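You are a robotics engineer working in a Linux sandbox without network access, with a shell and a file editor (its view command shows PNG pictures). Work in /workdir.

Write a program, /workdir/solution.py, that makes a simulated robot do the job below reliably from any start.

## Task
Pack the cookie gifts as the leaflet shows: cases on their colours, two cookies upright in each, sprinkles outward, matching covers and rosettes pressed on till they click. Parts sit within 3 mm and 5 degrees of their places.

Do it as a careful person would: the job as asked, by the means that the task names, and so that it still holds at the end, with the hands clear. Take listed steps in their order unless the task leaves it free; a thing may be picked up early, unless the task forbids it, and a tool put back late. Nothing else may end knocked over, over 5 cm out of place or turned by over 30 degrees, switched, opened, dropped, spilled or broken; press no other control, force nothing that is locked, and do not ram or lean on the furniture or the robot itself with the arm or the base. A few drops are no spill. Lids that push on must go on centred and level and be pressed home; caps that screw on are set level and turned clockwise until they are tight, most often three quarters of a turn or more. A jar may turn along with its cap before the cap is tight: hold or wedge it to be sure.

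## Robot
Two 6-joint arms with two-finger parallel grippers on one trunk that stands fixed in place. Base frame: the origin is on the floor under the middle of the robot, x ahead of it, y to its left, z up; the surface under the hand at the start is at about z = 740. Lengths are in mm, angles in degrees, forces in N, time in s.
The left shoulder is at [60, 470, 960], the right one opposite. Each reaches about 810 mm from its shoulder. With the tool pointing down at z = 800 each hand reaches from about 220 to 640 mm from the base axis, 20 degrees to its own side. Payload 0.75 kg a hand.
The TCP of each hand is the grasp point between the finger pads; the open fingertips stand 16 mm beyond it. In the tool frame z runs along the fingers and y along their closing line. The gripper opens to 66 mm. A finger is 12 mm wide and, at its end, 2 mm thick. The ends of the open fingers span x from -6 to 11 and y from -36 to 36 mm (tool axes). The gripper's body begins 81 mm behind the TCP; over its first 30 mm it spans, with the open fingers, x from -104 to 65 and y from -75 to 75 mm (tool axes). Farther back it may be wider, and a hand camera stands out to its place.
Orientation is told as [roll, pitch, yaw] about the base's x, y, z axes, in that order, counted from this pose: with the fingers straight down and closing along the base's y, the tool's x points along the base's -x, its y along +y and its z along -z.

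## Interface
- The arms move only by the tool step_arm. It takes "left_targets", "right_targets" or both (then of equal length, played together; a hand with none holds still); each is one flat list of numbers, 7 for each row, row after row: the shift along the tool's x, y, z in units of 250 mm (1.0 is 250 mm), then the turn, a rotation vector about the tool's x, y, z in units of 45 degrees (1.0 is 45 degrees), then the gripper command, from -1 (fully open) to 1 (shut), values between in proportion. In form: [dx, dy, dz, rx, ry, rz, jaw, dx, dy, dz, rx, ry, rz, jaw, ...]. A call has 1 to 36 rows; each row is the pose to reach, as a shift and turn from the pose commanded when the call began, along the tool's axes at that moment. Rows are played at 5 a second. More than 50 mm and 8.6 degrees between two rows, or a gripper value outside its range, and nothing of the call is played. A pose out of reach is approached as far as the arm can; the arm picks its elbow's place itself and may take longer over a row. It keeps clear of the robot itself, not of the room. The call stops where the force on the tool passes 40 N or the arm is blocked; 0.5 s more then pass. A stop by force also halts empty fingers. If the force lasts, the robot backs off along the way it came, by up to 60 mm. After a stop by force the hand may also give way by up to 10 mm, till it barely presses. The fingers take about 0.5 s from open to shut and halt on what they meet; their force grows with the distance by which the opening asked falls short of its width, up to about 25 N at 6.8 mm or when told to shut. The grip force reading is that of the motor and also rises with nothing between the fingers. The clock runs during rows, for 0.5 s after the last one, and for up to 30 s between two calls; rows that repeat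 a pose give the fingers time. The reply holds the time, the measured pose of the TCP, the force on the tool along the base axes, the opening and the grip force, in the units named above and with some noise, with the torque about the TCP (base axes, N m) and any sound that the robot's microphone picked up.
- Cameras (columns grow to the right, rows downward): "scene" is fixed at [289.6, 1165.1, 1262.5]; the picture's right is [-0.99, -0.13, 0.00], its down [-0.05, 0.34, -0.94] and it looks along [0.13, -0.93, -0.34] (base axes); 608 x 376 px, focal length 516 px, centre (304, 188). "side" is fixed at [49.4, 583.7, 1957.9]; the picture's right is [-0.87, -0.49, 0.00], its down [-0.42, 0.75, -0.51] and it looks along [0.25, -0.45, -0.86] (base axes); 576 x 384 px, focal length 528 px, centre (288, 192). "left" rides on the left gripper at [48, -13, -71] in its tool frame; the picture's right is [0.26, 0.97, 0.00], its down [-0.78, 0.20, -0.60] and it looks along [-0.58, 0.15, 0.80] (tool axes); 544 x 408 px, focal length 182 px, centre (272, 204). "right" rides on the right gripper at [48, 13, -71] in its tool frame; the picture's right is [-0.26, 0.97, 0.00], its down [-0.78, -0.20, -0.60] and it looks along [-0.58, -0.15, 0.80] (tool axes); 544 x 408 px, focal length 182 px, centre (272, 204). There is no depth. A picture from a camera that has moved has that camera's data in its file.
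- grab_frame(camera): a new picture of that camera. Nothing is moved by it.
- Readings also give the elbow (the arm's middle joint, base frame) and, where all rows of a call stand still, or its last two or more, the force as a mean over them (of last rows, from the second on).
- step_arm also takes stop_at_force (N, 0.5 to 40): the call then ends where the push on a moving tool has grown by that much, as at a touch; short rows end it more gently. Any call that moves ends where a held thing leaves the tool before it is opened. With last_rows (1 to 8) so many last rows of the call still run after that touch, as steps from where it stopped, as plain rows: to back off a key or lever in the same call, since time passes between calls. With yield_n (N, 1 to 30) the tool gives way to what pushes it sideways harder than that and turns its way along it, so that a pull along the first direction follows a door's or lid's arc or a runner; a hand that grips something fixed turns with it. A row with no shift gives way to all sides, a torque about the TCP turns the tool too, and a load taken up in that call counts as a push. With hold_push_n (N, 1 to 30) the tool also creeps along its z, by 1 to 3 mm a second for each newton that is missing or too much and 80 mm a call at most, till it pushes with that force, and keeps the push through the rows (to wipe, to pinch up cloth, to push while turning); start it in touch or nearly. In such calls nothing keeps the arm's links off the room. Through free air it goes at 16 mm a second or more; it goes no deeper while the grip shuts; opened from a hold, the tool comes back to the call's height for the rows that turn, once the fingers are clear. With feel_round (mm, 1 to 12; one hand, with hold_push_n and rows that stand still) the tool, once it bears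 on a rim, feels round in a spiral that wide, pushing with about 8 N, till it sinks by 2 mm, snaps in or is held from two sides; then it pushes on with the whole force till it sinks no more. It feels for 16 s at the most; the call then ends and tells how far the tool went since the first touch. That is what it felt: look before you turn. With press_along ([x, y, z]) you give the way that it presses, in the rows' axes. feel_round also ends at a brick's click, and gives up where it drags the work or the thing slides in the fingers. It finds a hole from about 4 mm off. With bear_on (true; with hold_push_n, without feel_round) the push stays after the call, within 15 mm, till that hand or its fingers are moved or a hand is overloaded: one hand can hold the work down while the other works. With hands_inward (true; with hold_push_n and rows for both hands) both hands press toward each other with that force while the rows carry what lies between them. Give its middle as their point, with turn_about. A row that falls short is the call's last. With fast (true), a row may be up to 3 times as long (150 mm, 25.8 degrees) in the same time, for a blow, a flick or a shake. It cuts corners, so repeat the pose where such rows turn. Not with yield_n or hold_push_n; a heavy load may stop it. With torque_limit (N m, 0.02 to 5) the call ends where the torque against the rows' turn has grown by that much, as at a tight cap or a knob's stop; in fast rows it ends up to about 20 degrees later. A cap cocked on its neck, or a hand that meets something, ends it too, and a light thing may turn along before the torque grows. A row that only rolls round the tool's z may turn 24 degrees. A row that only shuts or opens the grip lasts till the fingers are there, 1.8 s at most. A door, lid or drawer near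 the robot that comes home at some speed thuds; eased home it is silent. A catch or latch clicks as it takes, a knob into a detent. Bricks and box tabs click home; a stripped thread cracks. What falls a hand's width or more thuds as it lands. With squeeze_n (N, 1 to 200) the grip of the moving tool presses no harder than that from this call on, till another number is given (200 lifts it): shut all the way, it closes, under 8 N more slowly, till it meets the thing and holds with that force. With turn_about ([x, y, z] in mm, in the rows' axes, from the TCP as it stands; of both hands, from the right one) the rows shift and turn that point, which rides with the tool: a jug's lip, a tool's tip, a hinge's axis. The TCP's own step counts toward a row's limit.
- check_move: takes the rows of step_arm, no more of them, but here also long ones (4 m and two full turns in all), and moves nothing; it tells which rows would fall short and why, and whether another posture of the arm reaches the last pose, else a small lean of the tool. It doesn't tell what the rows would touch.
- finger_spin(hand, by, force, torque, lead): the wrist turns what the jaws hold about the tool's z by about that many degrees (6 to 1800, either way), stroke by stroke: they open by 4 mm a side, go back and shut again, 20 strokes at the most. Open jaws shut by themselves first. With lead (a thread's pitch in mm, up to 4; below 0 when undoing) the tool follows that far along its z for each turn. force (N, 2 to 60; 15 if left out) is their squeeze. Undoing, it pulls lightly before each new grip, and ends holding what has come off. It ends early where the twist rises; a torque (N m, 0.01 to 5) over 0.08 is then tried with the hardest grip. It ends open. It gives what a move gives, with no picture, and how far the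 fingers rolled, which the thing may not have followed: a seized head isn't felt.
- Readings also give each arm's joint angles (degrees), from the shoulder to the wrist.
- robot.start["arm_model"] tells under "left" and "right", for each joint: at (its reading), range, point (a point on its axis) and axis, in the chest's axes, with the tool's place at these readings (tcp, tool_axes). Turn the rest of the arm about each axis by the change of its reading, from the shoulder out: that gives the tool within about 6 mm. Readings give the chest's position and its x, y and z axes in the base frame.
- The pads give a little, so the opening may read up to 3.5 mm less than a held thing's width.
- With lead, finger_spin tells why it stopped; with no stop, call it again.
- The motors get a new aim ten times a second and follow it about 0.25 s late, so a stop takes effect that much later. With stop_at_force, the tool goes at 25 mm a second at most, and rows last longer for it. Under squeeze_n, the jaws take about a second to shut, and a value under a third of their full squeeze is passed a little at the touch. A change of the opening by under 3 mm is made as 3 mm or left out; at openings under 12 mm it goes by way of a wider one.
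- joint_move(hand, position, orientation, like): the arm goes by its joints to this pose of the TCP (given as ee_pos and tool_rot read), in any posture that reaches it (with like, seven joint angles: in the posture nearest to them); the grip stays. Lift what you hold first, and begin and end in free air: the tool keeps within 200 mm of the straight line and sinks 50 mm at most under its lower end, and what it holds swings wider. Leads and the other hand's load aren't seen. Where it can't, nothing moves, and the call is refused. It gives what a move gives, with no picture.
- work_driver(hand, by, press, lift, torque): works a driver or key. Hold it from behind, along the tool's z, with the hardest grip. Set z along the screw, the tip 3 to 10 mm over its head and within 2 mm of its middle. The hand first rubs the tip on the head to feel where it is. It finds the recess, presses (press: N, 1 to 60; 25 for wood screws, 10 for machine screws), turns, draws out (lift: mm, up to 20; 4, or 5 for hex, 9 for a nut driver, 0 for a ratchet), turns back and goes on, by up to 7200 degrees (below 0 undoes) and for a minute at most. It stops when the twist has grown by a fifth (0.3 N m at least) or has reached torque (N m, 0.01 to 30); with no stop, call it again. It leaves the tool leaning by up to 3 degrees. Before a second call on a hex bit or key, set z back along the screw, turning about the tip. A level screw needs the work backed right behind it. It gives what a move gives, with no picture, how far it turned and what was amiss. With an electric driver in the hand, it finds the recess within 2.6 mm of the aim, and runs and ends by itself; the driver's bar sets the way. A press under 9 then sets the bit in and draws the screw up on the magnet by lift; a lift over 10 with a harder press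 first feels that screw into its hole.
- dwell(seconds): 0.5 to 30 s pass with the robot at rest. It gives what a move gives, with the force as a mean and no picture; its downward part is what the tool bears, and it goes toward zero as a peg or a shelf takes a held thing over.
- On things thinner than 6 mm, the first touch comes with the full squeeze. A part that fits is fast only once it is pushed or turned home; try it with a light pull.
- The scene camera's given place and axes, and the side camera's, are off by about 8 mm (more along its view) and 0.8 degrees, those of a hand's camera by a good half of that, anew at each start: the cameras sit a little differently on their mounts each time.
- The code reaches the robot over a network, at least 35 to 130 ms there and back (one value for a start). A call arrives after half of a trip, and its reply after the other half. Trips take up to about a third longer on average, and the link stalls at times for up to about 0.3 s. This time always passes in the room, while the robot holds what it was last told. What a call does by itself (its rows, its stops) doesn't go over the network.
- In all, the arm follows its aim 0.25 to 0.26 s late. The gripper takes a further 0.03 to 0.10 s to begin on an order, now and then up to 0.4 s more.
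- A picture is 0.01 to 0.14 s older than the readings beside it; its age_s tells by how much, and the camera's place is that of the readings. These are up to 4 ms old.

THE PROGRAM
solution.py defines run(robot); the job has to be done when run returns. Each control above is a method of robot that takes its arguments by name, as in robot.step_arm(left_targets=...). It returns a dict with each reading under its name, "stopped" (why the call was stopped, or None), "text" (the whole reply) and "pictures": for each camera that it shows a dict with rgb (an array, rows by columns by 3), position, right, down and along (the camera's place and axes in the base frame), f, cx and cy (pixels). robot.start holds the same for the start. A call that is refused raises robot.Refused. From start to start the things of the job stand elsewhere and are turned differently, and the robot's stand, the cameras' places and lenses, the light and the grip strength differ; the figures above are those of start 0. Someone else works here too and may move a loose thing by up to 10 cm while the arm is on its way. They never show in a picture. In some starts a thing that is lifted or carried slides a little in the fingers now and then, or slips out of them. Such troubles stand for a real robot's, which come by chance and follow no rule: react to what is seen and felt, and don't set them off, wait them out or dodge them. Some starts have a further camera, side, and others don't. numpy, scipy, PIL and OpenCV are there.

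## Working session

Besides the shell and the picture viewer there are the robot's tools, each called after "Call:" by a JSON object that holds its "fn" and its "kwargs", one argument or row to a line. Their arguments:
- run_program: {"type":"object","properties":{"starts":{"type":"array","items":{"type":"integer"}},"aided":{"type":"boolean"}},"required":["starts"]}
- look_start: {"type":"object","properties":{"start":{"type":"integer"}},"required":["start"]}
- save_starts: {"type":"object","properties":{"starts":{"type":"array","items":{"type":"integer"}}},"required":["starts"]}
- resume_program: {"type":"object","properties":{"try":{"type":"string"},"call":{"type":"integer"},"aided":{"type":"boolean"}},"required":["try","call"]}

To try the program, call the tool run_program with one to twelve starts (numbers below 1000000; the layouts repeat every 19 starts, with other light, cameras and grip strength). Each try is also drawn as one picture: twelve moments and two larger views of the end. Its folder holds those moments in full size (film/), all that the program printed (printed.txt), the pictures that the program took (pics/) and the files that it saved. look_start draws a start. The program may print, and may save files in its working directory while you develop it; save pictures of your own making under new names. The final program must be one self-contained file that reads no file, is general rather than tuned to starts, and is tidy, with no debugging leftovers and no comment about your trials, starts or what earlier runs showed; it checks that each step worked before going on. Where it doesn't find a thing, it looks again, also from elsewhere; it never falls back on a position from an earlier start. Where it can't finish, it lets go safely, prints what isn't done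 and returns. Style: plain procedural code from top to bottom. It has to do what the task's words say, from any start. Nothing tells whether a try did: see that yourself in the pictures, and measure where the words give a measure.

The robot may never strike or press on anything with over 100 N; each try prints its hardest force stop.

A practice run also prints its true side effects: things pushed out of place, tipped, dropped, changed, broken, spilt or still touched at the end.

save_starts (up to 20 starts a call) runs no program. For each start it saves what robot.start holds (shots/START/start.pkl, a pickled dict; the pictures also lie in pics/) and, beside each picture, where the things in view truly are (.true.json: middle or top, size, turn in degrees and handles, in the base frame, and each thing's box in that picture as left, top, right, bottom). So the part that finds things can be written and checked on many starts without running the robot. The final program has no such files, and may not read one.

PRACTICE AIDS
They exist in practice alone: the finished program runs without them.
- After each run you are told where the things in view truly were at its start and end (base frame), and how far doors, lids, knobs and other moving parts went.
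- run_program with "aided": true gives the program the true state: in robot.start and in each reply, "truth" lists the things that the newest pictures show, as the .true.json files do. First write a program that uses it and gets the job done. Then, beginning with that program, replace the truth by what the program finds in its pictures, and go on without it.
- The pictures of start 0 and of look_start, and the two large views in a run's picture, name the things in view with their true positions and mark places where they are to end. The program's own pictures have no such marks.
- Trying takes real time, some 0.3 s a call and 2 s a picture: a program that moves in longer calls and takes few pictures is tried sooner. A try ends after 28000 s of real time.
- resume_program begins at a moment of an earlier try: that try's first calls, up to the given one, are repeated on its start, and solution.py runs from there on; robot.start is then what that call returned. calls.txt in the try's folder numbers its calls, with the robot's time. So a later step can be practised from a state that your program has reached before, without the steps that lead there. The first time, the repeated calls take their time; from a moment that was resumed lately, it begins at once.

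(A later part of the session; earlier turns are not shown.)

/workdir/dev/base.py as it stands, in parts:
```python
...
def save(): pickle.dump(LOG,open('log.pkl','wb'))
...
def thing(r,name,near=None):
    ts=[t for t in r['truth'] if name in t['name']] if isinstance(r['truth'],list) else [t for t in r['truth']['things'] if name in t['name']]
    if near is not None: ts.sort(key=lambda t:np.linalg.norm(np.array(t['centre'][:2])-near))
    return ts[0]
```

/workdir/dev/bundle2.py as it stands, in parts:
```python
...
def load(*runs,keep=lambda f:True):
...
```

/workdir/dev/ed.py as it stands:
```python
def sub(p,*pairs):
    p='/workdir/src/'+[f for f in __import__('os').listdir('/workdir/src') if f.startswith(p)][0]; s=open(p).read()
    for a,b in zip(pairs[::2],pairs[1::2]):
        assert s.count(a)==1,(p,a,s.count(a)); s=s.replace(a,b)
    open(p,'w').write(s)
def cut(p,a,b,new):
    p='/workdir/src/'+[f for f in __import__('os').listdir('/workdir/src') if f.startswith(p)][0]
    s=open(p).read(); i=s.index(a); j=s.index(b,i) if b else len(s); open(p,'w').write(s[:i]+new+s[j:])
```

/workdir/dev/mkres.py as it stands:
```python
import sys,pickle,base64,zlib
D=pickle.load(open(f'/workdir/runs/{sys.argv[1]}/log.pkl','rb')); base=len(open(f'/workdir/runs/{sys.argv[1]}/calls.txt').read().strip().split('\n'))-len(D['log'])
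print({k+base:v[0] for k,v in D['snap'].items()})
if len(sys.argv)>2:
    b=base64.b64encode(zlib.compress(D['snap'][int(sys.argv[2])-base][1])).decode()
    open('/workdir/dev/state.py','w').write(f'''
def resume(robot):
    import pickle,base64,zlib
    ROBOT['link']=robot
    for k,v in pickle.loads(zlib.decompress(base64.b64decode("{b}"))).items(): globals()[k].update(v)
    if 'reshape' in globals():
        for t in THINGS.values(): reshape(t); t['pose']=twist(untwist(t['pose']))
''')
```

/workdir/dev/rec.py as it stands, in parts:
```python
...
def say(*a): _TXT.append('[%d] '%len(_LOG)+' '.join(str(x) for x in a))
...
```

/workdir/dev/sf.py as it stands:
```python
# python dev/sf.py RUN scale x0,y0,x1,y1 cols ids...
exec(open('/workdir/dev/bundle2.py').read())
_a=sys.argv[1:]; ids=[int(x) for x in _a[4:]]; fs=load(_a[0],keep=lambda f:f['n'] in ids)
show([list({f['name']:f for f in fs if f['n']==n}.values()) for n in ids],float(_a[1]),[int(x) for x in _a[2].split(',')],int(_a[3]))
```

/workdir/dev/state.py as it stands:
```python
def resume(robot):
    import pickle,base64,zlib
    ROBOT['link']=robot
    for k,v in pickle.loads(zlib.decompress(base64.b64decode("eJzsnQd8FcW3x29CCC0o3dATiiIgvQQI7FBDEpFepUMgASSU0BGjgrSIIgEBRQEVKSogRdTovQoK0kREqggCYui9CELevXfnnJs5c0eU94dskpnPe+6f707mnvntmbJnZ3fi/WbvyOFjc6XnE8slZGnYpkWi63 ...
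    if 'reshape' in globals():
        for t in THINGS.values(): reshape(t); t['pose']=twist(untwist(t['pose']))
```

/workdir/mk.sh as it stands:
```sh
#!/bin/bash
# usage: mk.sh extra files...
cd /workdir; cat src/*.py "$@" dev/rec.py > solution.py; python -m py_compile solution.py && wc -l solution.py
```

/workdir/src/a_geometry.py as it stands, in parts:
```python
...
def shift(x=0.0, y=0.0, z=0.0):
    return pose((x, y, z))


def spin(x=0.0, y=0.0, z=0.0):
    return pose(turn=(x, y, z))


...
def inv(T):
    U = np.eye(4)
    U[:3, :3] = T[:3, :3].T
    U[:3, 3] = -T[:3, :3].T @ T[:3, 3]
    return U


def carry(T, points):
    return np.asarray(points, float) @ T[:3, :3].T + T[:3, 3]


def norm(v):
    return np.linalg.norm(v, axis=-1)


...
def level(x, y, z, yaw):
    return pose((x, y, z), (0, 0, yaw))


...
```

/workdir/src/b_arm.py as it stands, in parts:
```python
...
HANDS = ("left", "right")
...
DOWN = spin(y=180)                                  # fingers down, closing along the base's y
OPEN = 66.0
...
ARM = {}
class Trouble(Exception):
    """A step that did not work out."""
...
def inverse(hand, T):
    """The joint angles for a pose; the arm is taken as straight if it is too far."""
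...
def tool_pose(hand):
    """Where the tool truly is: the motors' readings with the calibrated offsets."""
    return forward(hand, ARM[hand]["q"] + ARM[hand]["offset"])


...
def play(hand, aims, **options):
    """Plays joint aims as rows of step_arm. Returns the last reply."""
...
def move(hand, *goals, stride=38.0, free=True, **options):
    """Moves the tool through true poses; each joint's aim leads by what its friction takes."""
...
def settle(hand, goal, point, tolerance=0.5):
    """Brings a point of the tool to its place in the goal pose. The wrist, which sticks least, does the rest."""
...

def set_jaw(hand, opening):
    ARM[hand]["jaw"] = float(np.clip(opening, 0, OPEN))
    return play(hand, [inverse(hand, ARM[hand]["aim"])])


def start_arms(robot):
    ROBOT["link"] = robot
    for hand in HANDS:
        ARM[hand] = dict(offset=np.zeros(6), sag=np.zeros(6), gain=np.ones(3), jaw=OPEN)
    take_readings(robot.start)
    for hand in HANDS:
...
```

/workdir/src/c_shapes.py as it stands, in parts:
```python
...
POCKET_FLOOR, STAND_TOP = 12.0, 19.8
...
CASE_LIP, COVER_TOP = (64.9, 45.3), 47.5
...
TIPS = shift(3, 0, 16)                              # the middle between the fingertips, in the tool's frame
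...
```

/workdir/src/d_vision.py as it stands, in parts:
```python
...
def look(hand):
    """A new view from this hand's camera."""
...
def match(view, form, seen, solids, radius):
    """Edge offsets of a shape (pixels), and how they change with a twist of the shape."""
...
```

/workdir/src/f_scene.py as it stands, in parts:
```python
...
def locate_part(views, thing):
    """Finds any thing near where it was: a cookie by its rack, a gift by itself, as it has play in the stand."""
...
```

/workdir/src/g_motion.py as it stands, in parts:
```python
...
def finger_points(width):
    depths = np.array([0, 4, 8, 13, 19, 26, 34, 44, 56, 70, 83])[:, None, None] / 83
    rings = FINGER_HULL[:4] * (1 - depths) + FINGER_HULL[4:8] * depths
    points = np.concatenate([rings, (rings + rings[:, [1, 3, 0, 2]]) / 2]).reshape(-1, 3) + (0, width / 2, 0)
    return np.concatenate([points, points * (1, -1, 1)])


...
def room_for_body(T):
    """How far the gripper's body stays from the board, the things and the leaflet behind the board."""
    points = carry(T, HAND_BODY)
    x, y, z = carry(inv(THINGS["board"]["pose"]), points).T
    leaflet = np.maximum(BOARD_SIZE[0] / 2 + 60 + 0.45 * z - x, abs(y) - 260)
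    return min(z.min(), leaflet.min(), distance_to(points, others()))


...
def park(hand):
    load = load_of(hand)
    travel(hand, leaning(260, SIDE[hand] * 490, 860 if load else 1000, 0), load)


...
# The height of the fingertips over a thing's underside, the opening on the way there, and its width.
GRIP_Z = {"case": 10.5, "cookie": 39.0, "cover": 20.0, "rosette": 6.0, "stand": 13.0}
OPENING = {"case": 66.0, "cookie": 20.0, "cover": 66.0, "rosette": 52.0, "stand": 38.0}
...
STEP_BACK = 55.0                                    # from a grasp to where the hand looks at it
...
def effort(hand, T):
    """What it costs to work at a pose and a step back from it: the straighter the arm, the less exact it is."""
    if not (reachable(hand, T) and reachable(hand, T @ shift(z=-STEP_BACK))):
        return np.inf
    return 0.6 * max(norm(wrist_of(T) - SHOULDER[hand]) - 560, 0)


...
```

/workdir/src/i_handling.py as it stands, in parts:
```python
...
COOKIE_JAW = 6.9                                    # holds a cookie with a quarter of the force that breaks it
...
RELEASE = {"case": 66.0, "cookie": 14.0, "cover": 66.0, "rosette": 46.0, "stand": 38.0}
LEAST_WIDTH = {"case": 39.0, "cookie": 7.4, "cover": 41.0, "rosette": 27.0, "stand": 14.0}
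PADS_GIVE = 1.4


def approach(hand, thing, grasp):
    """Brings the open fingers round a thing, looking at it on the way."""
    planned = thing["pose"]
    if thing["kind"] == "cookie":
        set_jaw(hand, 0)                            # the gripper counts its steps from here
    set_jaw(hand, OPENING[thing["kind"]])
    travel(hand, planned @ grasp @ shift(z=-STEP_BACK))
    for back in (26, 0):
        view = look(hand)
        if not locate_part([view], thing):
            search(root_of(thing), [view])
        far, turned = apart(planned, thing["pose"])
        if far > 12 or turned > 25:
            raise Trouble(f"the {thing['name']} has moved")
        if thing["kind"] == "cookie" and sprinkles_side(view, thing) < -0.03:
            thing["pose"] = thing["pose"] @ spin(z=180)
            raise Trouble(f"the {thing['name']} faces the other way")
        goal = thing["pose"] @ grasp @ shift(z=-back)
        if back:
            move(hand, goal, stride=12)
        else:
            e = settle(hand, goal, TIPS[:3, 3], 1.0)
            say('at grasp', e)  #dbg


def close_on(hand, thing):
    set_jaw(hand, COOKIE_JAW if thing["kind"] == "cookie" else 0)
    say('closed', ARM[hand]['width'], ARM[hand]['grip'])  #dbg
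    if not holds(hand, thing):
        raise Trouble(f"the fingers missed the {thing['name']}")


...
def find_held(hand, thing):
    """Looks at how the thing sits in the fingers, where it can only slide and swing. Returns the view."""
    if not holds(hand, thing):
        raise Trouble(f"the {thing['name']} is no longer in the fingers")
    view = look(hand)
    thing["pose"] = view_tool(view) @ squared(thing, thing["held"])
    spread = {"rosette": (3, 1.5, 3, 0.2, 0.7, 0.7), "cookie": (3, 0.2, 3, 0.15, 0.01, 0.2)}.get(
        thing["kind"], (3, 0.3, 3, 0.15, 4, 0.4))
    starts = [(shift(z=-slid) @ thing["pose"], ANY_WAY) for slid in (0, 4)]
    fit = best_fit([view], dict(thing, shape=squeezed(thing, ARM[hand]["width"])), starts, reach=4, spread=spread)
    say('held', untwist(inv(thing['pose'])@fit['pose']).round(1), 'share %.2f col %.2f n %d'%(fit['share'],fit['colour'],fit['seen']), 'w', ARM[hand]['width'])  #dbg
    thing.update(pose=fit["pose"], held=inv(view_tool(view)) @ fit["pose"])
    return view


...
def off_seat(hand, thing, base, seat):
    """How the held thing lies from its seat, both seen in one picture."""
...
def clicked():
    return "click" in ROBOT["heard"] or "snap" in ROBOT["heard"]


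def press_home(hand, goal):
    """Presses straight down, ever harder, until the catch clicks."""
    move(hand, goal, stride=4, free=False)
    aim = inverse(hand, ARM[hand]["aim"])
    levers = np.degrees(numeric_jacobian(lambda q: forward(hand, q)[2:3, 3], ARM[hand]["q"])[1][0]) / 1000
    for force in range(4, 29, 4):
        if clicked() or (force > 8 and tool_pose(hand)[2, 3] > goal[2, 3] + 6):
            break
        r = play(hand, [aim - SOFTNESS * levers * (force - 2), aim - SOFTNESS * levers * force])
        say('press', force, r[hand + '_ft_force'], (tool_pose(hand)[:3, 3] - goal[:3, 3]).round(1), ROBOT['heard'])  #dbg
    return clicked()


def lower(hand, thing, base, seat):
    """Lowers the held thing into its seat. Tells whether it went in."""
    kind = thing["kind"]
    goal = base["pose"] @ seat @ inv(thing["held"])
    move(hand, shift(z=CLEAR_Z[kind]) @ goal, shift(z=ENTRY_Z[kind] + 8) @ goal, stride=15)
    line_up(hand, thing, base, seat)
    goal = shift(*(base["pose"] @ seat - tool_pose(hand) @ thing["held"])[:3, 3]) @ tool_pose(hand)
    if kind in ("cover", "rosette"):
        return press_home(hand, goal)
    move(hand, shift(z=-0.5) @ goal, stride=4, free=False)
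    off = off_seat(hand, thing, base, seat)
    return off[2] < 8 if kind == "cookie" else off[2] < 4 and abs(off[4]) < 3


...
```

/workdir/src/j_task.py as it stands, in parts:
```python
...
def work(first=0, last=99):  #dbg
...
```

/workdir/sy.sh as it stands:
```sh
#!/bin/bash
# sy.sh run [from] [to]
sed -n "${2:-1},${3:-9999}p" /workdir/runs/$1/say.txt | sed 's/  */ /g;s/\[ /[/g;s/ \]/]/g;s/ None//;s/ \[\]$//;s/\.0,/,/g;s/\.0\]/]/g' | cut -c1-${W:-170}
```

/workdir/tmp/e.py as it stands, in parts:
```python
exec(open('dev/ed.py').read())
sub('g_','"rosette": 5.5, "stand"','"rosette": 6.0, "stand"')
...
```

View /workdir/tmp/a.png

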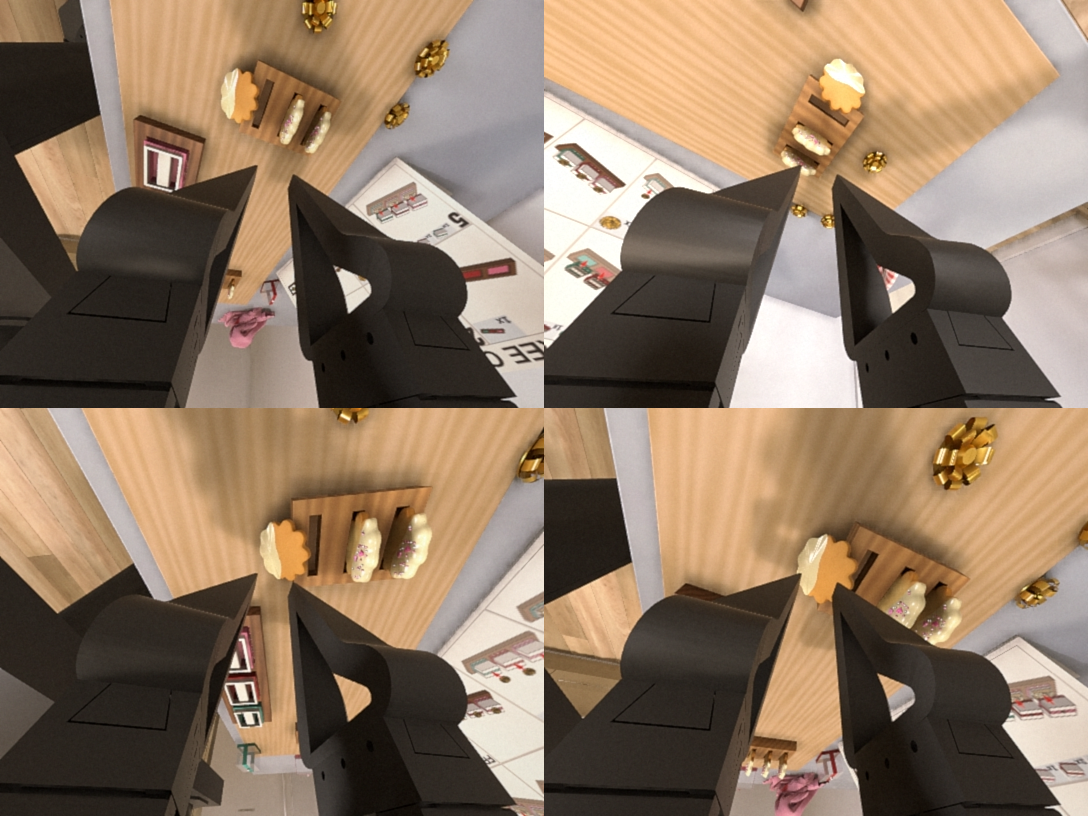

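```bash
cd /workdir && cat > tmp/s1.py <<'E'
import re,sys,numpy as np
for r in sys.argv[1:]:
    L=open(f'/workdir/runs/{r}/say.txt').read().split('\n'); name='';first=True;o=[];ck=[]
    for l in L:
        m=re.match(r'\[(\d+)\] (.*)',l)
        if not m: continue
        t=m[2]
        if t.startswith(('DELIVER','FETCH','SLIDE')): name=' '.join(t.split()[1:3]); first=True
        if t.startswith('closed') and 'cookie' in name: ck.append('/'.join(t.split()[1:]))
        if t.startswith('held'):
            v=np.array(t.split('[')[1].split(']')[0].split(),float)
            if not first and (abs(v[:3]).max()>1.8 or abs(v[3:]).max()>2.5): o.append(f'{m[1]} {name} {v.tolist()}')
            first=False
    print(r,' '.join(ck)); print('   ','; '.join(o[:8]))
E
python tmp/s1.py 022_start{19,20,21,23,24,29,30} 015_start{8,11}
```

```text
022_start19 8.2/5.0 8.2/4.5 8.2/4.9 8.2/4.7 8.2/4.8 8.2/5.1
    230 cookie 2 [0.2, -0.0, 3.6, 0.0, 0.0, 0.0]; 238 cookie 2 [0.7, -0.1, 2.1, 0.0, 0.0, -0.0]; 255 cookie 1 [-0.1, -0.0, -1.9, 0.0, -0.0, -0.0]; 282 cookie 4 [-0.9, -0.1, -4.1, 0.0, -0.0, -0.0]; 289 cookie 4 [-0.5, -0.1, -5.5, 0.0, -0.0, -0.0]; 292 cookie 4 [-0.4, 0.0, -3.3, -0.0, -0.0, 0.0]; 313 cookie 5 [-0.4, -0.1, -5.2, 0.0, -0.0, -0.0]; 320 cookie 5 [-0.6, -0.1, -4.4, -0.0, -0.0, -0.0]
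022_start20 8.0/6.1 8.0/5.8 8.0/5.4 8.0/5.2 8.0/5.4 8.0/5.5
    209 cookie 3 [-0.8, -0.0, -3.0, 0.0, -0.0, -0.0]; 263 cookie 2 [-0.4, -0.0, -2.8, 0.0, 0.0, 0.0]; 290 cookie 1 [-0.6, -0.0, -3.9, 0.0, -0.0, -0.0]; 323 cookie 4 [-0.0, -0.0, -2.6, -0.0, -0.0, 0.0]; 330 cookie 4 [0.5, 0.0, -3.8, 0.0, -0.0, 0.0]; 334 cookie 4 [0.3, 0.1, -2.4, -0.0, 0.0, 0.0]; 361 cookie 5 [-0.1, -0.0, 2.0, 0.0, -0.0, -0.0]; 366 cookie 5 [1.0, -0.0, -3.5, 0.0, 0.0, 0.0]
022_start21 8.0/5.6 8.0/5.0 8.0/5.3 8.0/5.0 8.0/5.3 8.0/4.9
    169 red case [-0.9, 0.0, -1.9, 0.0, -3.1, 0.0]; 222 cookie 6 [-0.1, -0.0, -1.9, 0.0, -0.0, -0.0]; 305 cookie 4 [-0.5, -0.0, -5.6, 0.0, -0.0, 0.0]; 337 cookie 1 [-0.6, -0.1, -4.9, 0.0, -0.0, -0.0]; 357 cookie 2 [0.4, -0.0, -4.4, 0.0, 0.0, -0.0]
022_start23 8.0/6.9 8.0/6.6 7.8/6.8 8.0/6.8 8.0/6.3 8.0/6.3
    270 cookie 1 [-0.6, 0.0, -5.0, 0.0, -0.0, 0.0]; 274 cookie 1 [0.0, 0.0, -3.4, -0.0, 0.0, -0.0]; 276 cookie 1 [-0.2, 0.0, -3.0, -0.0, -0.0, -0.0]; 294 cookie 4 [0.2, -0.1, -2.1, 0.0, -0.0, 0.0]
022_start24 7.9/5.1 5.9/0.1 5.9/0.1 5.9/0.0 5.9/0.1
    
022_start29 8.1/6.3 8.1/5.8 7.8/6.4 8.1/7.2 7.8/6.4 7.8/6.3
    114 teal case [1.2, 0.1, 0.8, -0.0, -6.4, -0.1]; 186 cookie 3 [1.0, -0.0, -4.0, 0.0, 0.0, 0.0]; 191 cookie 3 [0.2, -0.0, -4.0, -0.0, 0.0, 0.0]; 193 cookie 3 [0.4, 0.0, -3.5, 0.0, 0.0, 0.0]; 212 cookie 6 [0.1, 0.0, 2.4, -0.0, -0.0, -0.0]; 219 cookie 6 [0.1, -0.0, -2.3, 0.0, 0.0, -0.0]; 221 cookie 6 [0.3, 0.0, 2.0, -0.0, 0.0, 0.0]; 262 cookie 1 [-0.7, 0.1, -4.3, 0.0, -0.0, 0.0]
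022_start30 
    226 teal case [0.4, -0.2, -3.5, 0.0, 0.5, 0.0]
015_start8 8.0/6.7 8.0/6.9 8.0/5.9 8.0/6.4 8.0/6.0 8.0/6.5
    250 cookie 3 [0.6, -0.2, 2.4, 0.0, 0.8, 0.1]; 257 cookie 3 [0.4, -0.2, 2.1, 0.0, 0.8, 0.1]; 263 cookie 3 [0.1, -0.2, 1.9, 0.0, 0.4, 0.1]; 269 cookie 3 [0.4, -0.2, 2.4, 0.0, 0.7, 0.1]; 277 cookie 3 [0.4, -0.2, 2.2, 0.0, 0.6, 0.0]; 382 cookie 1 [0.6, -0.2, -2.5, 0.0, 0.9, -0.1]
015_start11 
    75 pink case [-1.6, 0.1, -4.2, -0.0, 3.2, -0.0]
```

```bash
cd /workdir && cat > tmp/s2.py <<'E'
import pickle,sys,re,numpy as np
exec(open('/workdir/src/a_geometry.py').read())
for r in sys.argv[1:]:
    D=pickle.load(open(f'/workdir/runs/{r}/log.pkl','rb')); last=None; o=[]
    for f in D['fits']:
        if f['kind']=='cookie' and f['held']:
            if f['name']!=last: o.append('\n '+f['name']); last=f['name']
            c=carry(f['pose'],(0,0,27)); tr=[u for u in D['log'][f['n']-1][2]['truth'] if u['name']=='gift cookie']
            u=min(tr,key=lambda u:norm(u['centre']-c)); T=f['view']['tool']
            a=carry(inv(T),c); b=carry(inv(T),u['centre'])
            o.append('%d fit(%.1f,%.1f) true(%.0f,%.0f)'%(f['n'],a[0],a[2],b[0],b[2]))
    print(r,' '.join(o))
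E
python tmp/s2.py 022_start{19,23}; W=100 ./sy.sh 022_start19 | grep -A1 "PLACED cookie" | grep -v "^--" | paste - -
```

```text
022_start19 
 cookie 3 174 fit(2.9,26.0) true(8,28) 177 fit(2.7,25.9) true(8,28) 184 fit(3.2,25.2) true(7,28) 186 fit(3.7,23.4) true(7,28) 
 cookie 6 201 fit(3.0,26.8) true(-1,27) 204 fit(1.5,25.5) true(-0,27) 209 fit(1.3,25.5) true(-0,27) 211 fit(2.0,25.6) true(1,27) 
 cookie 2 227 fit(3.1,29.3) true(9,28) 230 fit(3.3,25.7) true(8,28) 236 fit(3.5,25.3) true(8,28) 238 fit(4.2,23.2) true(8,28) 
 cookie 1 252 fit(2.6,34.5) true(-3,30) 255 fit(2.7,36.4) true(9,30) 262 fit(2.1,38.2) true(8,30) 264 fit(2.1,37.5) true(8,30) 
 cookie 4 279 fit(2.9,33.8) true(8,32) 282 fit(2.0,37.9) true(-1,32) 289 fit(1.5,43.4) true(-1,31) 292 fit(1.0,46.7) true(-0,32) 294 fit(0.9,45.7) true(0,31) 
 cookie 5 310 fit(2.8,34.1) true(8,30) 313 fit(2.5,39.3) true(-1,30) 320 fit(1.8,43.8) true(0,31) 322 fit(1.9,43.7) true(0,31)
022_start23 
 cookie 3 187 fit(3.2,24.5) true(8,27) 190 fit(2.8,24.2) true(8,27) 195 fit(3.8,23.3) true(8,26) 197 fit(4.2,23.8) true(8,26) 
 cookie 6 213 fit(3.0,28.1) true(-2,31) 216 fit(3.2,28.1) true(-1,31) 222 fit(3.3,27.7) true(0,30) 225 fit(3.4,27.5) true(-0,31) 227 fit(4.0,26.1) true(0,30) 
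 cookie 2 242 fit(3.0,27.0) true(8,28) 245 fit(3.2,26.7) true(6,29) 251 fit(3.4,26.8) true(7,30) 253 fit(4.2,26.0) true(8,29) 
 cookie 1 267 fit(0.4,32.8) true(-5,30) 270 fit(-0.9,37.6) true(5,33) 274 fit(-1.3,40.9) true(5,32) 276 fit(-2.0,43.9) true(5,31) 
 cookie 4 291 fit(1.8,34.6) true(8,29) 294 fit(1.6,36.7) true(-1,30) 299 fit(1.5,37.3) true(-0,29) 301 fit(1.4,37.2) true(0,29) 
 cookie 5 315 fit(2.9,27.6) true(-2,29) 319 fit(3.6,26.9) true(6,30) 324 fit(4.2,25.2) true(7,30) 326 fit(4.3,25.9) true(6,29)
[189] PLACED cookie 3 [-0.1 -1. 1.1 -2.1 0.1 0.8] share 0.76 col 0.63 n 164	[189] true [0.2 -14. 18.] yaw 0.0 tilt 90
[214] PLACED cookie 6 [-0.8 0.2 -1.2 -0.8 -0.8 0.8] share 0.72 col 0.78 n 167	[214] true [2.3 -15. 18.] yaw 0.0 tilt 90
[241] PLACED cookie 2 [-0.1 -0.9 0.7 -0.9 0. -0.5] share 0.67 col 0.58 n 135	[241] true [0.2 -13. 18.] yaw 0.0 tilt 90
[267] PLACED cookie 1 [0.1 -0.1 -1.3 0.7 0.4 0.5] share 0.78 col 0.75 n 179	[267] true [0. 14. 19.] yaw -1.0 tilt 90
[297] PLACED cookie 4 [-1. 0.2 1.1 0.7 -0.4 -0.8] share 0.76 col 0.84 n 188	[297] true [-0.2 13. 19.] yaw 1.0 tilt 90
[325] PLACED cookie 5 [0.8 0.2 0.5 1.5 0.3 -0.2] share 0.71 col 0.80 n 201	[325] true [0.8 14. 18.] yaw 1.0 tilt 90
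```

```bash
cd /workdir && python dev/sf.py 022_start19 3 190,90,370,260 3 279 282 289 292 313 320 2>&1 | tail -3
```

```text
(no output)
```

View /workdir/tmp/a.png

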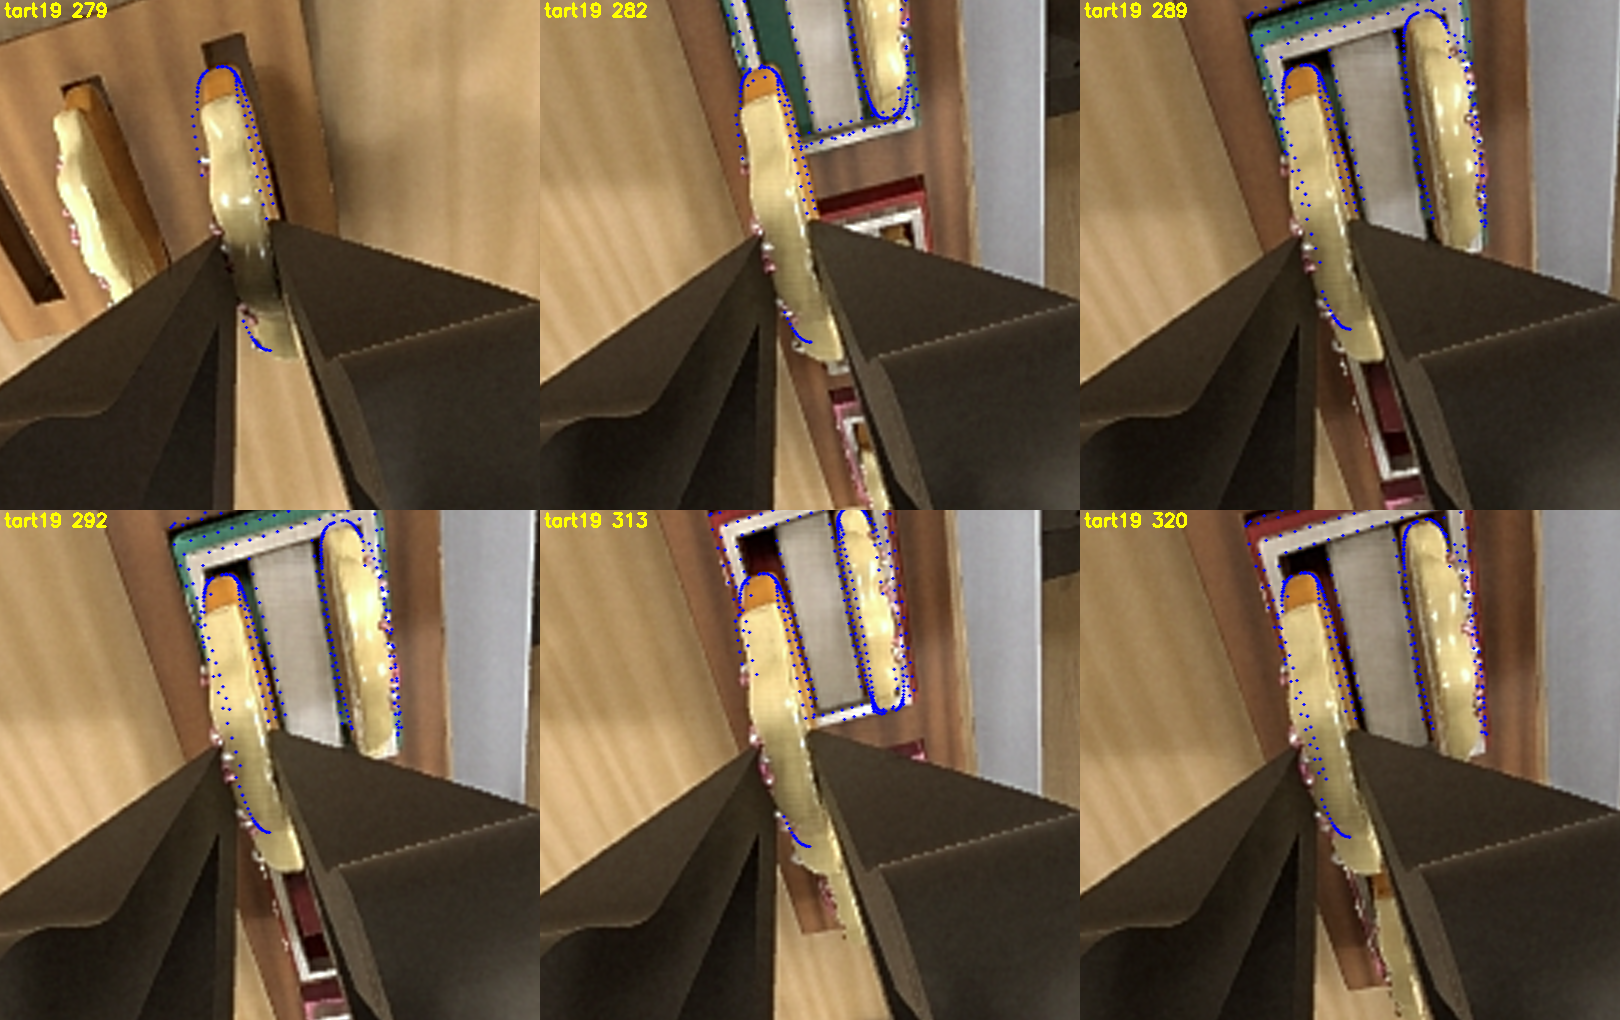

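```bash
cd /workdir && python - <<'E'
from PIL import Image
W=Image.new('RGB',(1440,480))
for k,(f,c) in enumerate([('211',(298,86)),('216',(284,142)),('224',(283,160))]):
    im=Image.open(f'/workdir/runs/022_start24/pics/{f}_left.png').convert('RGB').crop((c[0]-40,c[1]-40,c[0]+40,c[1]+40)).resize((480,480),Image.BICUBIC); W.paste(im,(480*k,0))
W.save('/workdir/tmp/a.png')
E
cat dev/replay.py | head -30
```

```text
import pickle, numpy as np, cv2, glob, sys, os, json
np.set_printoptions(precision=2,suppress=True,linewidth=200)
class End(BaseException): pass
_IDX={}
def loadpic(run,n,c,meta):
    if run not in _IDX: _IDX[run]=[(f,json.load(open(f))) for f in sorted(glob.glob(run+'/pics/*.json'),key=lambda f:int(os.path.basename(f).split('_')[0])) if 'true' not in f]
    f=[f for f,j in _IDX[run] if f.endswith(c+'.json') and np.allclose(j['position'],meta['position'],atol=.06) and abs(j.get('age_s',0)-meta.get('age_s',0))<6e-4]
    d=dict(meta); d['file']=f[0][:-5]+'.png'; d['rgb']=cv2.imread(d['file'])[...,::-1].copy(); return d
class Fake:
    class Refused(Exception): pass
    def __init__(s,run,hook=None):
        D=pickle.load(open(run+'/log.pkl','rb')); s.run=run; s.log=D['log']; s.n=0; s.hook=hook; s.snap=D['snap']; s.start=dict(D['start'])
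        s.base=0
        if os.path.exists(run+'/calls.txt'): s.base=len(open(run+'/calls.txt').read().strip().split('\n'))-len(s.log)
        s.start['pictures']={c:loadpic(run,s.base,c,p) for c,p in s.start['pictures'].items() if c in('left','right') and not s.base}
    def __getattr__(s,name):
        def f(**kw):
            if s.n>=len(s.log): raise End('log ended')
            n,k,r=s.log[s.n]
            if n!=name: raise End(f'call {s.n+1}: {name} instead of {n}')
            s.n+=1; r=dict(r)
            if 'refused' in r: raise s.Refused(r['refused'])
            r['pictures']={c:loadpic(s.run,s.n+s.base,c,p) for c,p in r['pictures'].items()}
            if s.hook: s.hook(s.n,name,kw,r)
            return r
        return f
def source(*extra):
    return ''.join(open(f).read() for f in sorted(glob.glob('/workdir/src/*.py'))+list(extra))
from PIL import Image
sys.path.insert(0,'/workdir/dev'); from mont import mont
```

View /workdir/tmp/a.png

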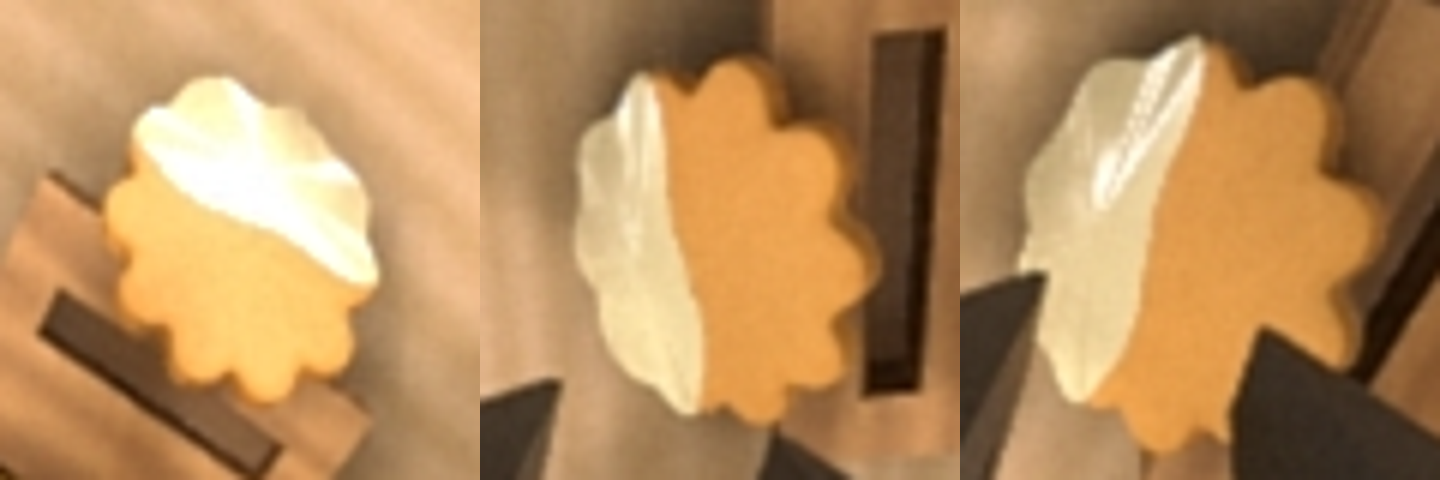

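```bash
cd /workdir && python - <<'E'
exec(open('dev/ed.py').read())
sub('b_','''def set_jaw(hand, opening):
    ARM[hand]["jaw"] = float(np.clip(opening, 0, OPEN))
    return play(hand, [inverse(hand, ARM[hand]["aim"])])''','''def set_jaw(hand, opening, **options):
    ARM[hand]["jaw"] = float(np.clip(opening, 0, OPEN))
    return play(hand, [inverse(hand, ARM[hand]["aim"])], **options)''')
sub('g_','''GRIP_Z = {"case": 10.5, "cookie": 39.0, "cover": 20.0, "rosette": 6.0, "stand": 13.0}''','''GRIP_Z = {"case": 11.5, "cookie": 39.0, "cover": 20.0, "rosette": 7.0, "stand": 13.0}''')
sub('i_','''PADS_GIVE = 1.4
''','''SQUEEZE = {"case": 13.0, "cover": 17.0, "rosette": 22.0, "stand": 25.0}    # newtons
PADS_GIVE = 1.0
''','''        set_jaw(hand, 0)                            # the gripper counts its steps from here''','''        set_jaw(hand, 0, squeeze_n=200)             # the gripper counts its steps from here''',
'''    set_jaw(hand, COOKIE_JAW if thing["kind"] == "cookie" else 0)
''','''    if thing["kind"] == "cookie":
        set_jaw(hand, COOKIE_JAW)
    else:
        set_jaw(hand, 0, squeeze_n=SQUEEZE[thing["kind"]])
''',
'''"cookie": (3, 0.2, 3, 0.15, 0.01, 0.2)}''','''"cookie": (3, 0.2, 0.1, 0.15, 0.01, 0.2)}''',
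'''for slid in (0, 4)]''','''for slid in ((0,) if thing["kind"] == "cookie" else (0, 4))]''',
'''    set_jaw(hand, opening)
    move(hand, tool_pose(hand) @ shift(z=-STEP_BACK), stride=12)
    return look(hand)
''','''    set_jaw(hand, opening)
    for _ in range(3):
        if ARM[hand]["width"] < opening - 5:        # the fingertips are caught beside the thing
            say('CAUGHT', ARM[hand]['width'])  #dbg
            set_jaw(hand, ARM[hand]["width"] - 4)
            move(hand, shift(z=3) @ tool_pose(hand), stride=3, free=False)
            set_jaw(hand, opening)
    move(hand, tool_pose(hand) @ shift(z=-STEP_BACK), stride=12)
    return look(hand)
''',
'''    if kind in ("cover", "rosette"):
        return press_home(hand, goal)
    move(hand, shift(z=-0.5) @ goal, stride=4, free=False)
    off = off_seat(hand, thing, base, seat)
    return off[2] < 8 if kind == "cookie" else off[2] < 4 and abs(off[4]) < 3
''','''    if kind in PUSH_AT and press_home(hand, goal):
        return True
    if kind not in PUSH_AT:
        low = carry(inv(base["pose"]) @ goal, finger_points(ARM[hand]["width"]))[:, 2].min()
        spare = max(STAND_TOP + 0.5 - low, -0.5) if kind == "case" else -0.5
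        say('spare', spare)  #dbg
        move(hand, shift(z=min(spare, 3)) @ goal, stride=4, free=False)
    off = off_seat(hand, thing, base, seat)
    return off[2] < 8 if kind == "cookie" else off[2] < 5.5 and abs(off[4]) < 5 and norm(off[:2]) < 3


def push_home(hand, thing):
    """Presses a cover or rosette that sits loose on its seat with the fingertips, from above."""
    height, opening = PUSH_AT[thing["kind"]]
    goals = [thing["pose"] @ shift(z=height) @ spin(z=turn) @ spin(y=lean) @ shift(6 * np.sign(lean)) @ DOWN @ inv(TIPS)
             for lean in sorted(range(-30, 31, 3), key=abs) for turn in (90, -90, 0, 180)]
    goal = next((T for T in goals if effort(hand, T) < 20 and room_for_body(T) > 6), None)
    if goal is not None:
        set_jaw(hand, opening)
        move(hand, shift(z=30) @ goal, stride=15)
        settle(hand, shift(z=5) @ goal, carry(inv(goal) @ thing["pose"], (0, 0, height)), 1.0)
        press_home(hand, goal)
        move(hand, shift(z=30) @ tool_pose(hand), stride=10, free=False)
''',
'''    locate_part([view], thing)


def insert''','''    locate_part([view], thing)
    if thing["kind"] in PUSH_AT and not clicked():
        push_home(hand, thing)
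        if not clicked():
            thing["base"] = None
            raise Trouble(f"the {thing['name']} does not click")


def insert''',
'''LEAST_WIDTH =''','''PUSH_AT = {"cover": (COVER_TOP, 24.0), "rosette": (15.0, 0.0)}      # height of its top, opening of the fingers
LEAST_WIDTH =''',
'''    for force in range(4, 29, 4):''','''    for force in range(4, 33, 4):''')
E
python dev/mkres.py 022_start22 499
cat > dev/x9.py <<'E'
def run(robot):
    resume(robot)
    GRIP_Z['rosette']=6.0; SQUEEZE['rosette']=200
    work(12,13)
    GRIP_Z['rosette']=7.0; SQUEEZE['rosette']=22
    work(13,16)
    for h in HANDS: park(h)
E
./mk.sh dev/state.py dev/x9.py
```

```text
{30: 0, 85: 1, 139: 2, 200: 3, 224: 4, 253: 5, 286: 6, 314: 7, 338: 8, 367: 9, 416: 10, 443: 11, 499: 12}
1694 solution.py
```

```bash
cd /workdir && python - <<'E'
exec(open('dev/ed.py').read())
sub('i_','''    goals = [thing["pose"] @ shift(z=height) @ spin(z=turn) @ spin(y=lean) @ shift(6 * np.sign(lean)) @ DOWN @ inv(TIPS)
             for lean in sorted(range(-30, 31, 3), key=abs) for turn in (90, -90, 0, 180)]''','''    goals = [thing["pose"] @ level(0, 0, height, turn) @ spin(y=lean) @ shift(np.clip(-lean / 3, -6, 6)) @ DOWN @ inv(TIPS)
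             for lean in sorted(range(-30, 31, 3), key=abs) for turn in (90, -90, 0, 180)]''')
E
./mk.sh dev/state.py dev/x9.py
```

```text
1694 solution.py
```

Call:
{"fn": "resume_program", "kwargs": {
  "try": "runs/022_start22",
  "call": 499,
  "aided": true
}}

```text
start 22: the program ran to its end; ended at 1044 s after 290 calls; force stops 0; side effects: cg cover red is still touched; cg rosette is still touched; picture: runs/023_start22/film.png
truly, at the start (base frame, mm): gift display stand middle [485.0, -70.0, 758.0], turned -90.0 degrees; pink cookie case middle [342.0, -288.0, 760.0], turned -97.0 degrees; gift cookie middle [459.0, 160.0, 780.0], turned -90.0 degrees; gift cookie middle [459.0, -300.0, 780.0], turned -90.0 degrees; red cookie case middle [595.0, -21.0, 760.0], turned -31.0 degrees; gift cookie middle [495.0, 160.0, 780.0], turned -90.0 degrees; gift cookie middle [495.0, -300.0, 780.0], turned -90.0 degrees; teal cookie case middle [322.0, 154.0, 760.0], turned 51.0 degrees; gift cookie middle [531.0, 160.0, 780.0], turned -90.0 degrees; gift cookie middle [531.0, -300.0, 780.0], turned -90.0 degrees; pink striped cover middle [425.0, -535.0, 770.0], turned -95.0 degrees; gold rosette middle [612.0, 265.0, 755.0], turned -2.0 degrees; red striped cover middle [648.0, -362.0, 772.0], turned -117.0 degrees; gold rosette middle [682.0, 210.0, 747.0], turned -115.0 degrees; teal striped cover middle [329.0, -439.0, 774.0], turned 81.0 degrees; gold rosette middle [324.0, 238.0, 755.0], turned 112.0 degrees
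truly, at the end (base frame, mm): gift display stand middle [353.0, -3.0, 758.0], turned -92.0 degrees; pink cookie case middle [358.0, 89.0, 772.0], turned -92.0 degrees; gift cookie middle [345.0, 88.0, 791.0], turned -91.0 degrees; gift cookie middle [338.0, -95.0, 791.0], turned -92.0 degrees; red cookie case middle [354.0, -4.0, 772.0], turned -92.0 degrees; gift cookie middle [339.0, -5.0, 791.0], turned -92.0 degrees; gift cookie middle [368.0, -4.0, 791.0], turned 88.0 degrees; teal cookie case middle [351.0, -96.0, 772.0], turned 88.0 degrees; gift cookie middle [371.0, 88.0, 791.0], turned 89.0 degrees; gift cookie middle [365.0, -95.0, 791.0], turned 88.0 degrees; pink striped cover middle [358.0, 89.0, 803.0], turned -92.0 degrees; gold rosette middle [351.0, -96.0, 832.0], turned -46.0 degrees; red striped cover middle [354.0, -4.0, 803.0], turned -92.0 degrees; gold rosette middle [360.0, -11.0, 837.0], turned 170.0 degrees; teal striped cover middle [351.0, -96.0, 803.0], turned 88.0 degrees; gold rosette middle [358.0, 89.0, 832.0], turned 88.0 degrees
py", line 1590, in put_rosette
    deliver(min(spare, key=lambda t: plan_placing(t, t["pose"], targets)[0]), cover, seats)
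    ~~~~~~~^^^^^^^^^^^^^^^^^^^^^^^^^^^^^^^^^^^^^^^^^^^^^^^^^^^^^^^^^^^^^^^^^^^^^^^^^^^^^^^^
  File "solution.py", line 1433, in deliver
    insert(hand, thing, base, seat)
    ~~~~~~^^^^^^^^^^^^^^^^^^^^^^^^^
  File "solution.py", line 1410, in insert
    if lower(hand, thing, base, seat):
       ~~~~~^^^^^^^^^^^^^^^^^^^^^^^^^
  File "solution.py", line 1368, in lower
    off = off_seat(hand, thing, base, seat)
  File "solution.py", line 1318, in off_seat
    view = find_held(hand, thing)
  File "solution.py", line 1252, in find_held
    say('held', untwist(inv(thing['pose'])@fit['pose']).round(1), 'share %.2f col %.2f n %d'%(fit['share'],fit['colour'],fit['seen']), 'w', ARM[hand]['width'])  #dbg
                                           ~~~^^^^^^^^
KeyError: 'pose'
```

```bash
cd /workdir && W=125 ./sy.sh 023_start22 | grep -vE "lookouts|settled|fit (pink|teal|red)" | awk '/press/{p=$0; if($0!~/snap/) next} /OFF|NOT HOME/{if(p!=""&&p!~/snap/)print p; p=""} {print}' | head -90
```

```text
[0] ===== 12 put_rosette pink
[0] DELIVER rosette 2 left lean 0 cost 0
[4] fit rosette 2 [0.5 -1.1 1.4 0. 0. -6.6] share 0.85 col 0.93 n 78 
[6] fit rosette 2 [0.9 0.4 -1.5 0. 0. -0.] share 0.86 col 0.95 n 78 
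[8] at grasp [0.39 -0.01 -0.08]
[9] closed 32.8 31.2
[11] held [-1.7 1.1 2.4 0. -0.1 -0.] share 0.73 col 0.77 n 70 w 32.8
[14] held [-1.6 0.8 1. 0. -0.1 -0.] share 0.73 col 0.87 n 66 w 32.8
[18] held [-1.2 1.2 0.1 -0. -0. -0.] share 0.76 col 0.84 n 66 w 32.8
[18] OFF [0.1 -0.5 9.7 -0.2 -0.3 -0.1] [-0. -0.5 9.7 -0.2 -0.3 -0.1]
[18] true [0. 0. 39.] yaw 0.0 tilt 0
[28] held [-1.1 1.5 -0.6 -0. -0. -0.1] share 0.75 col 0.85 n 68 w 32.8
[27] press 32 [2.8, -3, 30.4] [0.6 -1. 0.7] 
[28] OFF [1.3 -0.1 0. -0.3 -0.7 -0.4] [1.3 -0.1 0. -0.3 -0.7 -0.4]
[28] true [-0. 1. 30.] yaw 0.0 tilt 1
[32] PLACED rosette 2 [0.4 0.1 -0.6 0.6 -1.1 -0.4] share 0.90 col 0.92 n 78
[32] true [0. 0. 30.] yaw 0.0 tilt 0
[38] press 4 [-1, 2.1, 12.5] [1.6 -1.2 4.4] snap
[39] ===== 13 put_rosette teal
[39] DELIVER rosette 1 left lean 24 cost 24
[43] fit rosette 1 [0.4 -3.9 2.1 0. 0. 2.1] share 0.63 col 0.82 n 82 
[45] fit rosette 1 [-0.5 -0.1 -0.6 0. 0. -0.3] share 0.72 col 0.83 n 78 
[47] at grasp [-0.16 0.05 0.56]
[48] closed 33.2 21.0
[50] held [-1.1 -2.1 -0.1 0. -0. 0.1] share 0.77 col 0.81 n 74 w 33.2
[53] held [0.1 -1.6 1.3 0. 0. 0.] share 0.67 col 0.75 n 66 w 33.2
[57] held [-0. -1.7 -0. 0. -0. 0.] share 0.85 col 0.79 n 66 w 33.2
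[57] OFF [0.4 -0.2 8.6 0.2 0. 0.1] [0.5 -0.1 8.6 0.2 0. 0.1]
[57] true [-2. -1.1 38.] yaw 46.0 tilt 2
[66] press 32 [-2.2, 2.1, 27.5] [0.6 -0.8 -1.8] snap
[70] PLACED rosette 1 [-0. 0.7 0.4 -0.8 -0.4 0.4] share 0.81 col 0.75 n 78
[70] true [0. 0. 29.] yaw 46.0 tilt 0
[70] ===== 14 put_rosette red
[70] FETCH rosette 3 left lean 36 [527.94 290.15] 9
[75] fit rosette 3 [0.2 -5.4 2.3 -3. -2.5 10.6] share 0.90 col 0.85 n 78 
[77] fit rosette 3 [0.4 -0.5 -0.8 -0.6 0.2 0.6] share 0.94 col 0.88 n 78 
[79] at grasp [0.55 0.21 1.25]
[80] closed 33.2 19.3
[82] held [-1.5 -0.9 -0.1 0. 0. -0.1] share 0.94 col 0.87 n 66 w 33.2
[84] held [-1. -1.1 0.5 -0. 0. -0.1] share 0.77 col 0.87 n 66 w 33.2
[89] fit rosette 3 [-0.2 0.7 0.9 0. 0. -1.4] share 0.80 col 0.85 n 82 
[89] DELIVER rosette 3 left lean 0 cost 3
[92] fit rosette 3 [1.5 0.4 0.1 0. 0. 17.4] share 0.30 col 0.88 n 79 
[95] fit rosette 3 [3.3 4.5 -0.3 0. 0. 0.6] share 0.27 col 0.88 n 78 
[102] at grasp [-0.28 -1.21 -2.23]
[103] closed 32.8 18.8
[105] held [-0.1 0.2 0.4 0. -0. -0.] share 0.17 col 0.78 n 65 w 32.8
[109] held [-0.2 0.2 0.4 0. 0. 0.1] share 0.22 col 0.82 n 64 w 32.8
[109] fit stand [-3.1 1. -1.5 0. 0. -1.5] share 0.51 col 0.86 n 538 
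[118] held [-0.5 0.5 0. -0. 0. -0.] share 0.27 col 0.78 n 67 w 32.8
[118] OFF [24.8 9.5 46. 0.3 3.5 10.4] [24.9 9.5 45.9 0.3 3.5 10.4]
[118] true [12.2 23.4 77.] yaw 83.0 tilt 15
[126] held [0.3 0.1 0.2 -0. 0. -0.] share 0.30 col 0.78 n 66 w 32.8
[126] OFF [4.3 4.7 7.2 1. -0.7 8.4] [4.4 4.7 7.2 1. -0.7 8.5]
[126] true [-1.1 4. 38.] yaw 81.0 tilt 14
[134] held [-0.1 0.2 -0.1 -0. -0. -0.1] share 0.23 col 0.77 n 66 w 32.8
[134] OFF [3.9 4.7 9.7 1. -0.7 8.3] [4. 4.7 9.8 1. -0.7 8.3]
[134] true [-2.1 3.9 40.] yaw 81.0 tilt 14
[142] held [0.2 0.2 0.1 -0. -0. -0.] share 0.27 col 0.75 n 66 w 32.8
[142] OFF [4.8 6. 8.8 1.3 -1.2 8.6] [4.7 6.1 8.8 1.3 -1.2 8.6]
[142] true [-2.2 4.9 39.] yaw 81.0 tilt 14
[152] held [-1.1 0.3 1.6 -0. 0. -0.] share 0.41 col 0.69 n 64 w 32.8
[151] press 32 [3.1, -3.8, 12] [8.4 -0.3 -2.9] 
[152] OFF [5.1 6.5 -1.2 2.5 -2.8 11.7] [5.1 6.5 -1.2 2.5 -2.8 11.7]
[152] true [-0.3 8. 33.] yaw -89.0 tilt 17
[152] NOT HOME
[152] true [-0.3 8. 33.] yaw -89.0 tilt 17
[155] held [-1.1 0.2 -0.1 -0. -0. 0.1] share 0.39 col 0.80 n 71 w 32.8
[164] held [-1.5 -0.2 -2.4 -0. 0. -0.1] share 0.39 col 0.77 n 70 w 32.8
[164] OFF [19.9 15.4 -3.2 2.3 -5.2 13.7] [19.9 15.4 -3.2 2.3 -5.2 13.7]
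[164] true [4.3 20.2 33.] yaw -87.0 tilt 14
[172] held [-2.3 0.3 -3. 0. 0. 0.1] share 0.42 col 0.83 n 71 w 32.8
[172] OFF [13.2 20. -2.6 0.9 -3.3 2.8] [13.2 20. -2.6 0.9 -3.3 2.8]
[172] true [-1.7 21. 37.] yaw 82.0 tilt 16
[180] held [-2.4 -0.2 -2.3 0. 0. 0.] share 0.43 col 0.86 n 72 w 32.8
[180] OFF [15.7 14. 5.5 1. -4.1 2.] [15.7 14. 5.5 1. -4.1 2.]
[180] true [6.3 19.2 47.] yaw 81.0 tilt 15
[188] held [-2.5 -0.3 -2.3 0. 0. -0.] share 0.41 col 0.80 n 75 w 32.8
[188] OFF [13. 10.3 1.1 1. -3.3 1.6] [13. 10.3 1.1 1. -3.3 1.6]
[188] true [8.5 15.3 45.] yaw 81.0 tilt 16
[198] held [0. -0.2 -0.1 0. 0. -0.] share 0.17 col 0.78 n 18 w 32.8
[197] press 32 [-4.1, 5.3, 10.6] [9.2 1.6 -11.4] 
[198] OFF [6.2 9.8 -11.3 2.6 -4.5 3.4] [6.2 9.8 -11.3 2.6 -4.5 3.4]
[198] true [3.7 9.1 33.] yaw 83.0 tilt 15
[198] NOT HOME
[198] true [3.7 9.1 33.] yaw 83.0 tilt 15
[201] held [-1. -0.8 -0. 0. -0. 0.] share 0.41 col 0.76 n 74 w 32.8
[210] held [-1.8 -1. -2.7 0. 0. 0.1] share 0.37 col 0.82 n 75 w 32.8
[210] OFF [12.8 8.6 7.7 1.2 -3.2 1.8] [12.8 8.6 7.7 1.2 -3.2 1.8]
[210] true [11.4 17.4 55.] yaw 81.0 tilt 16
```

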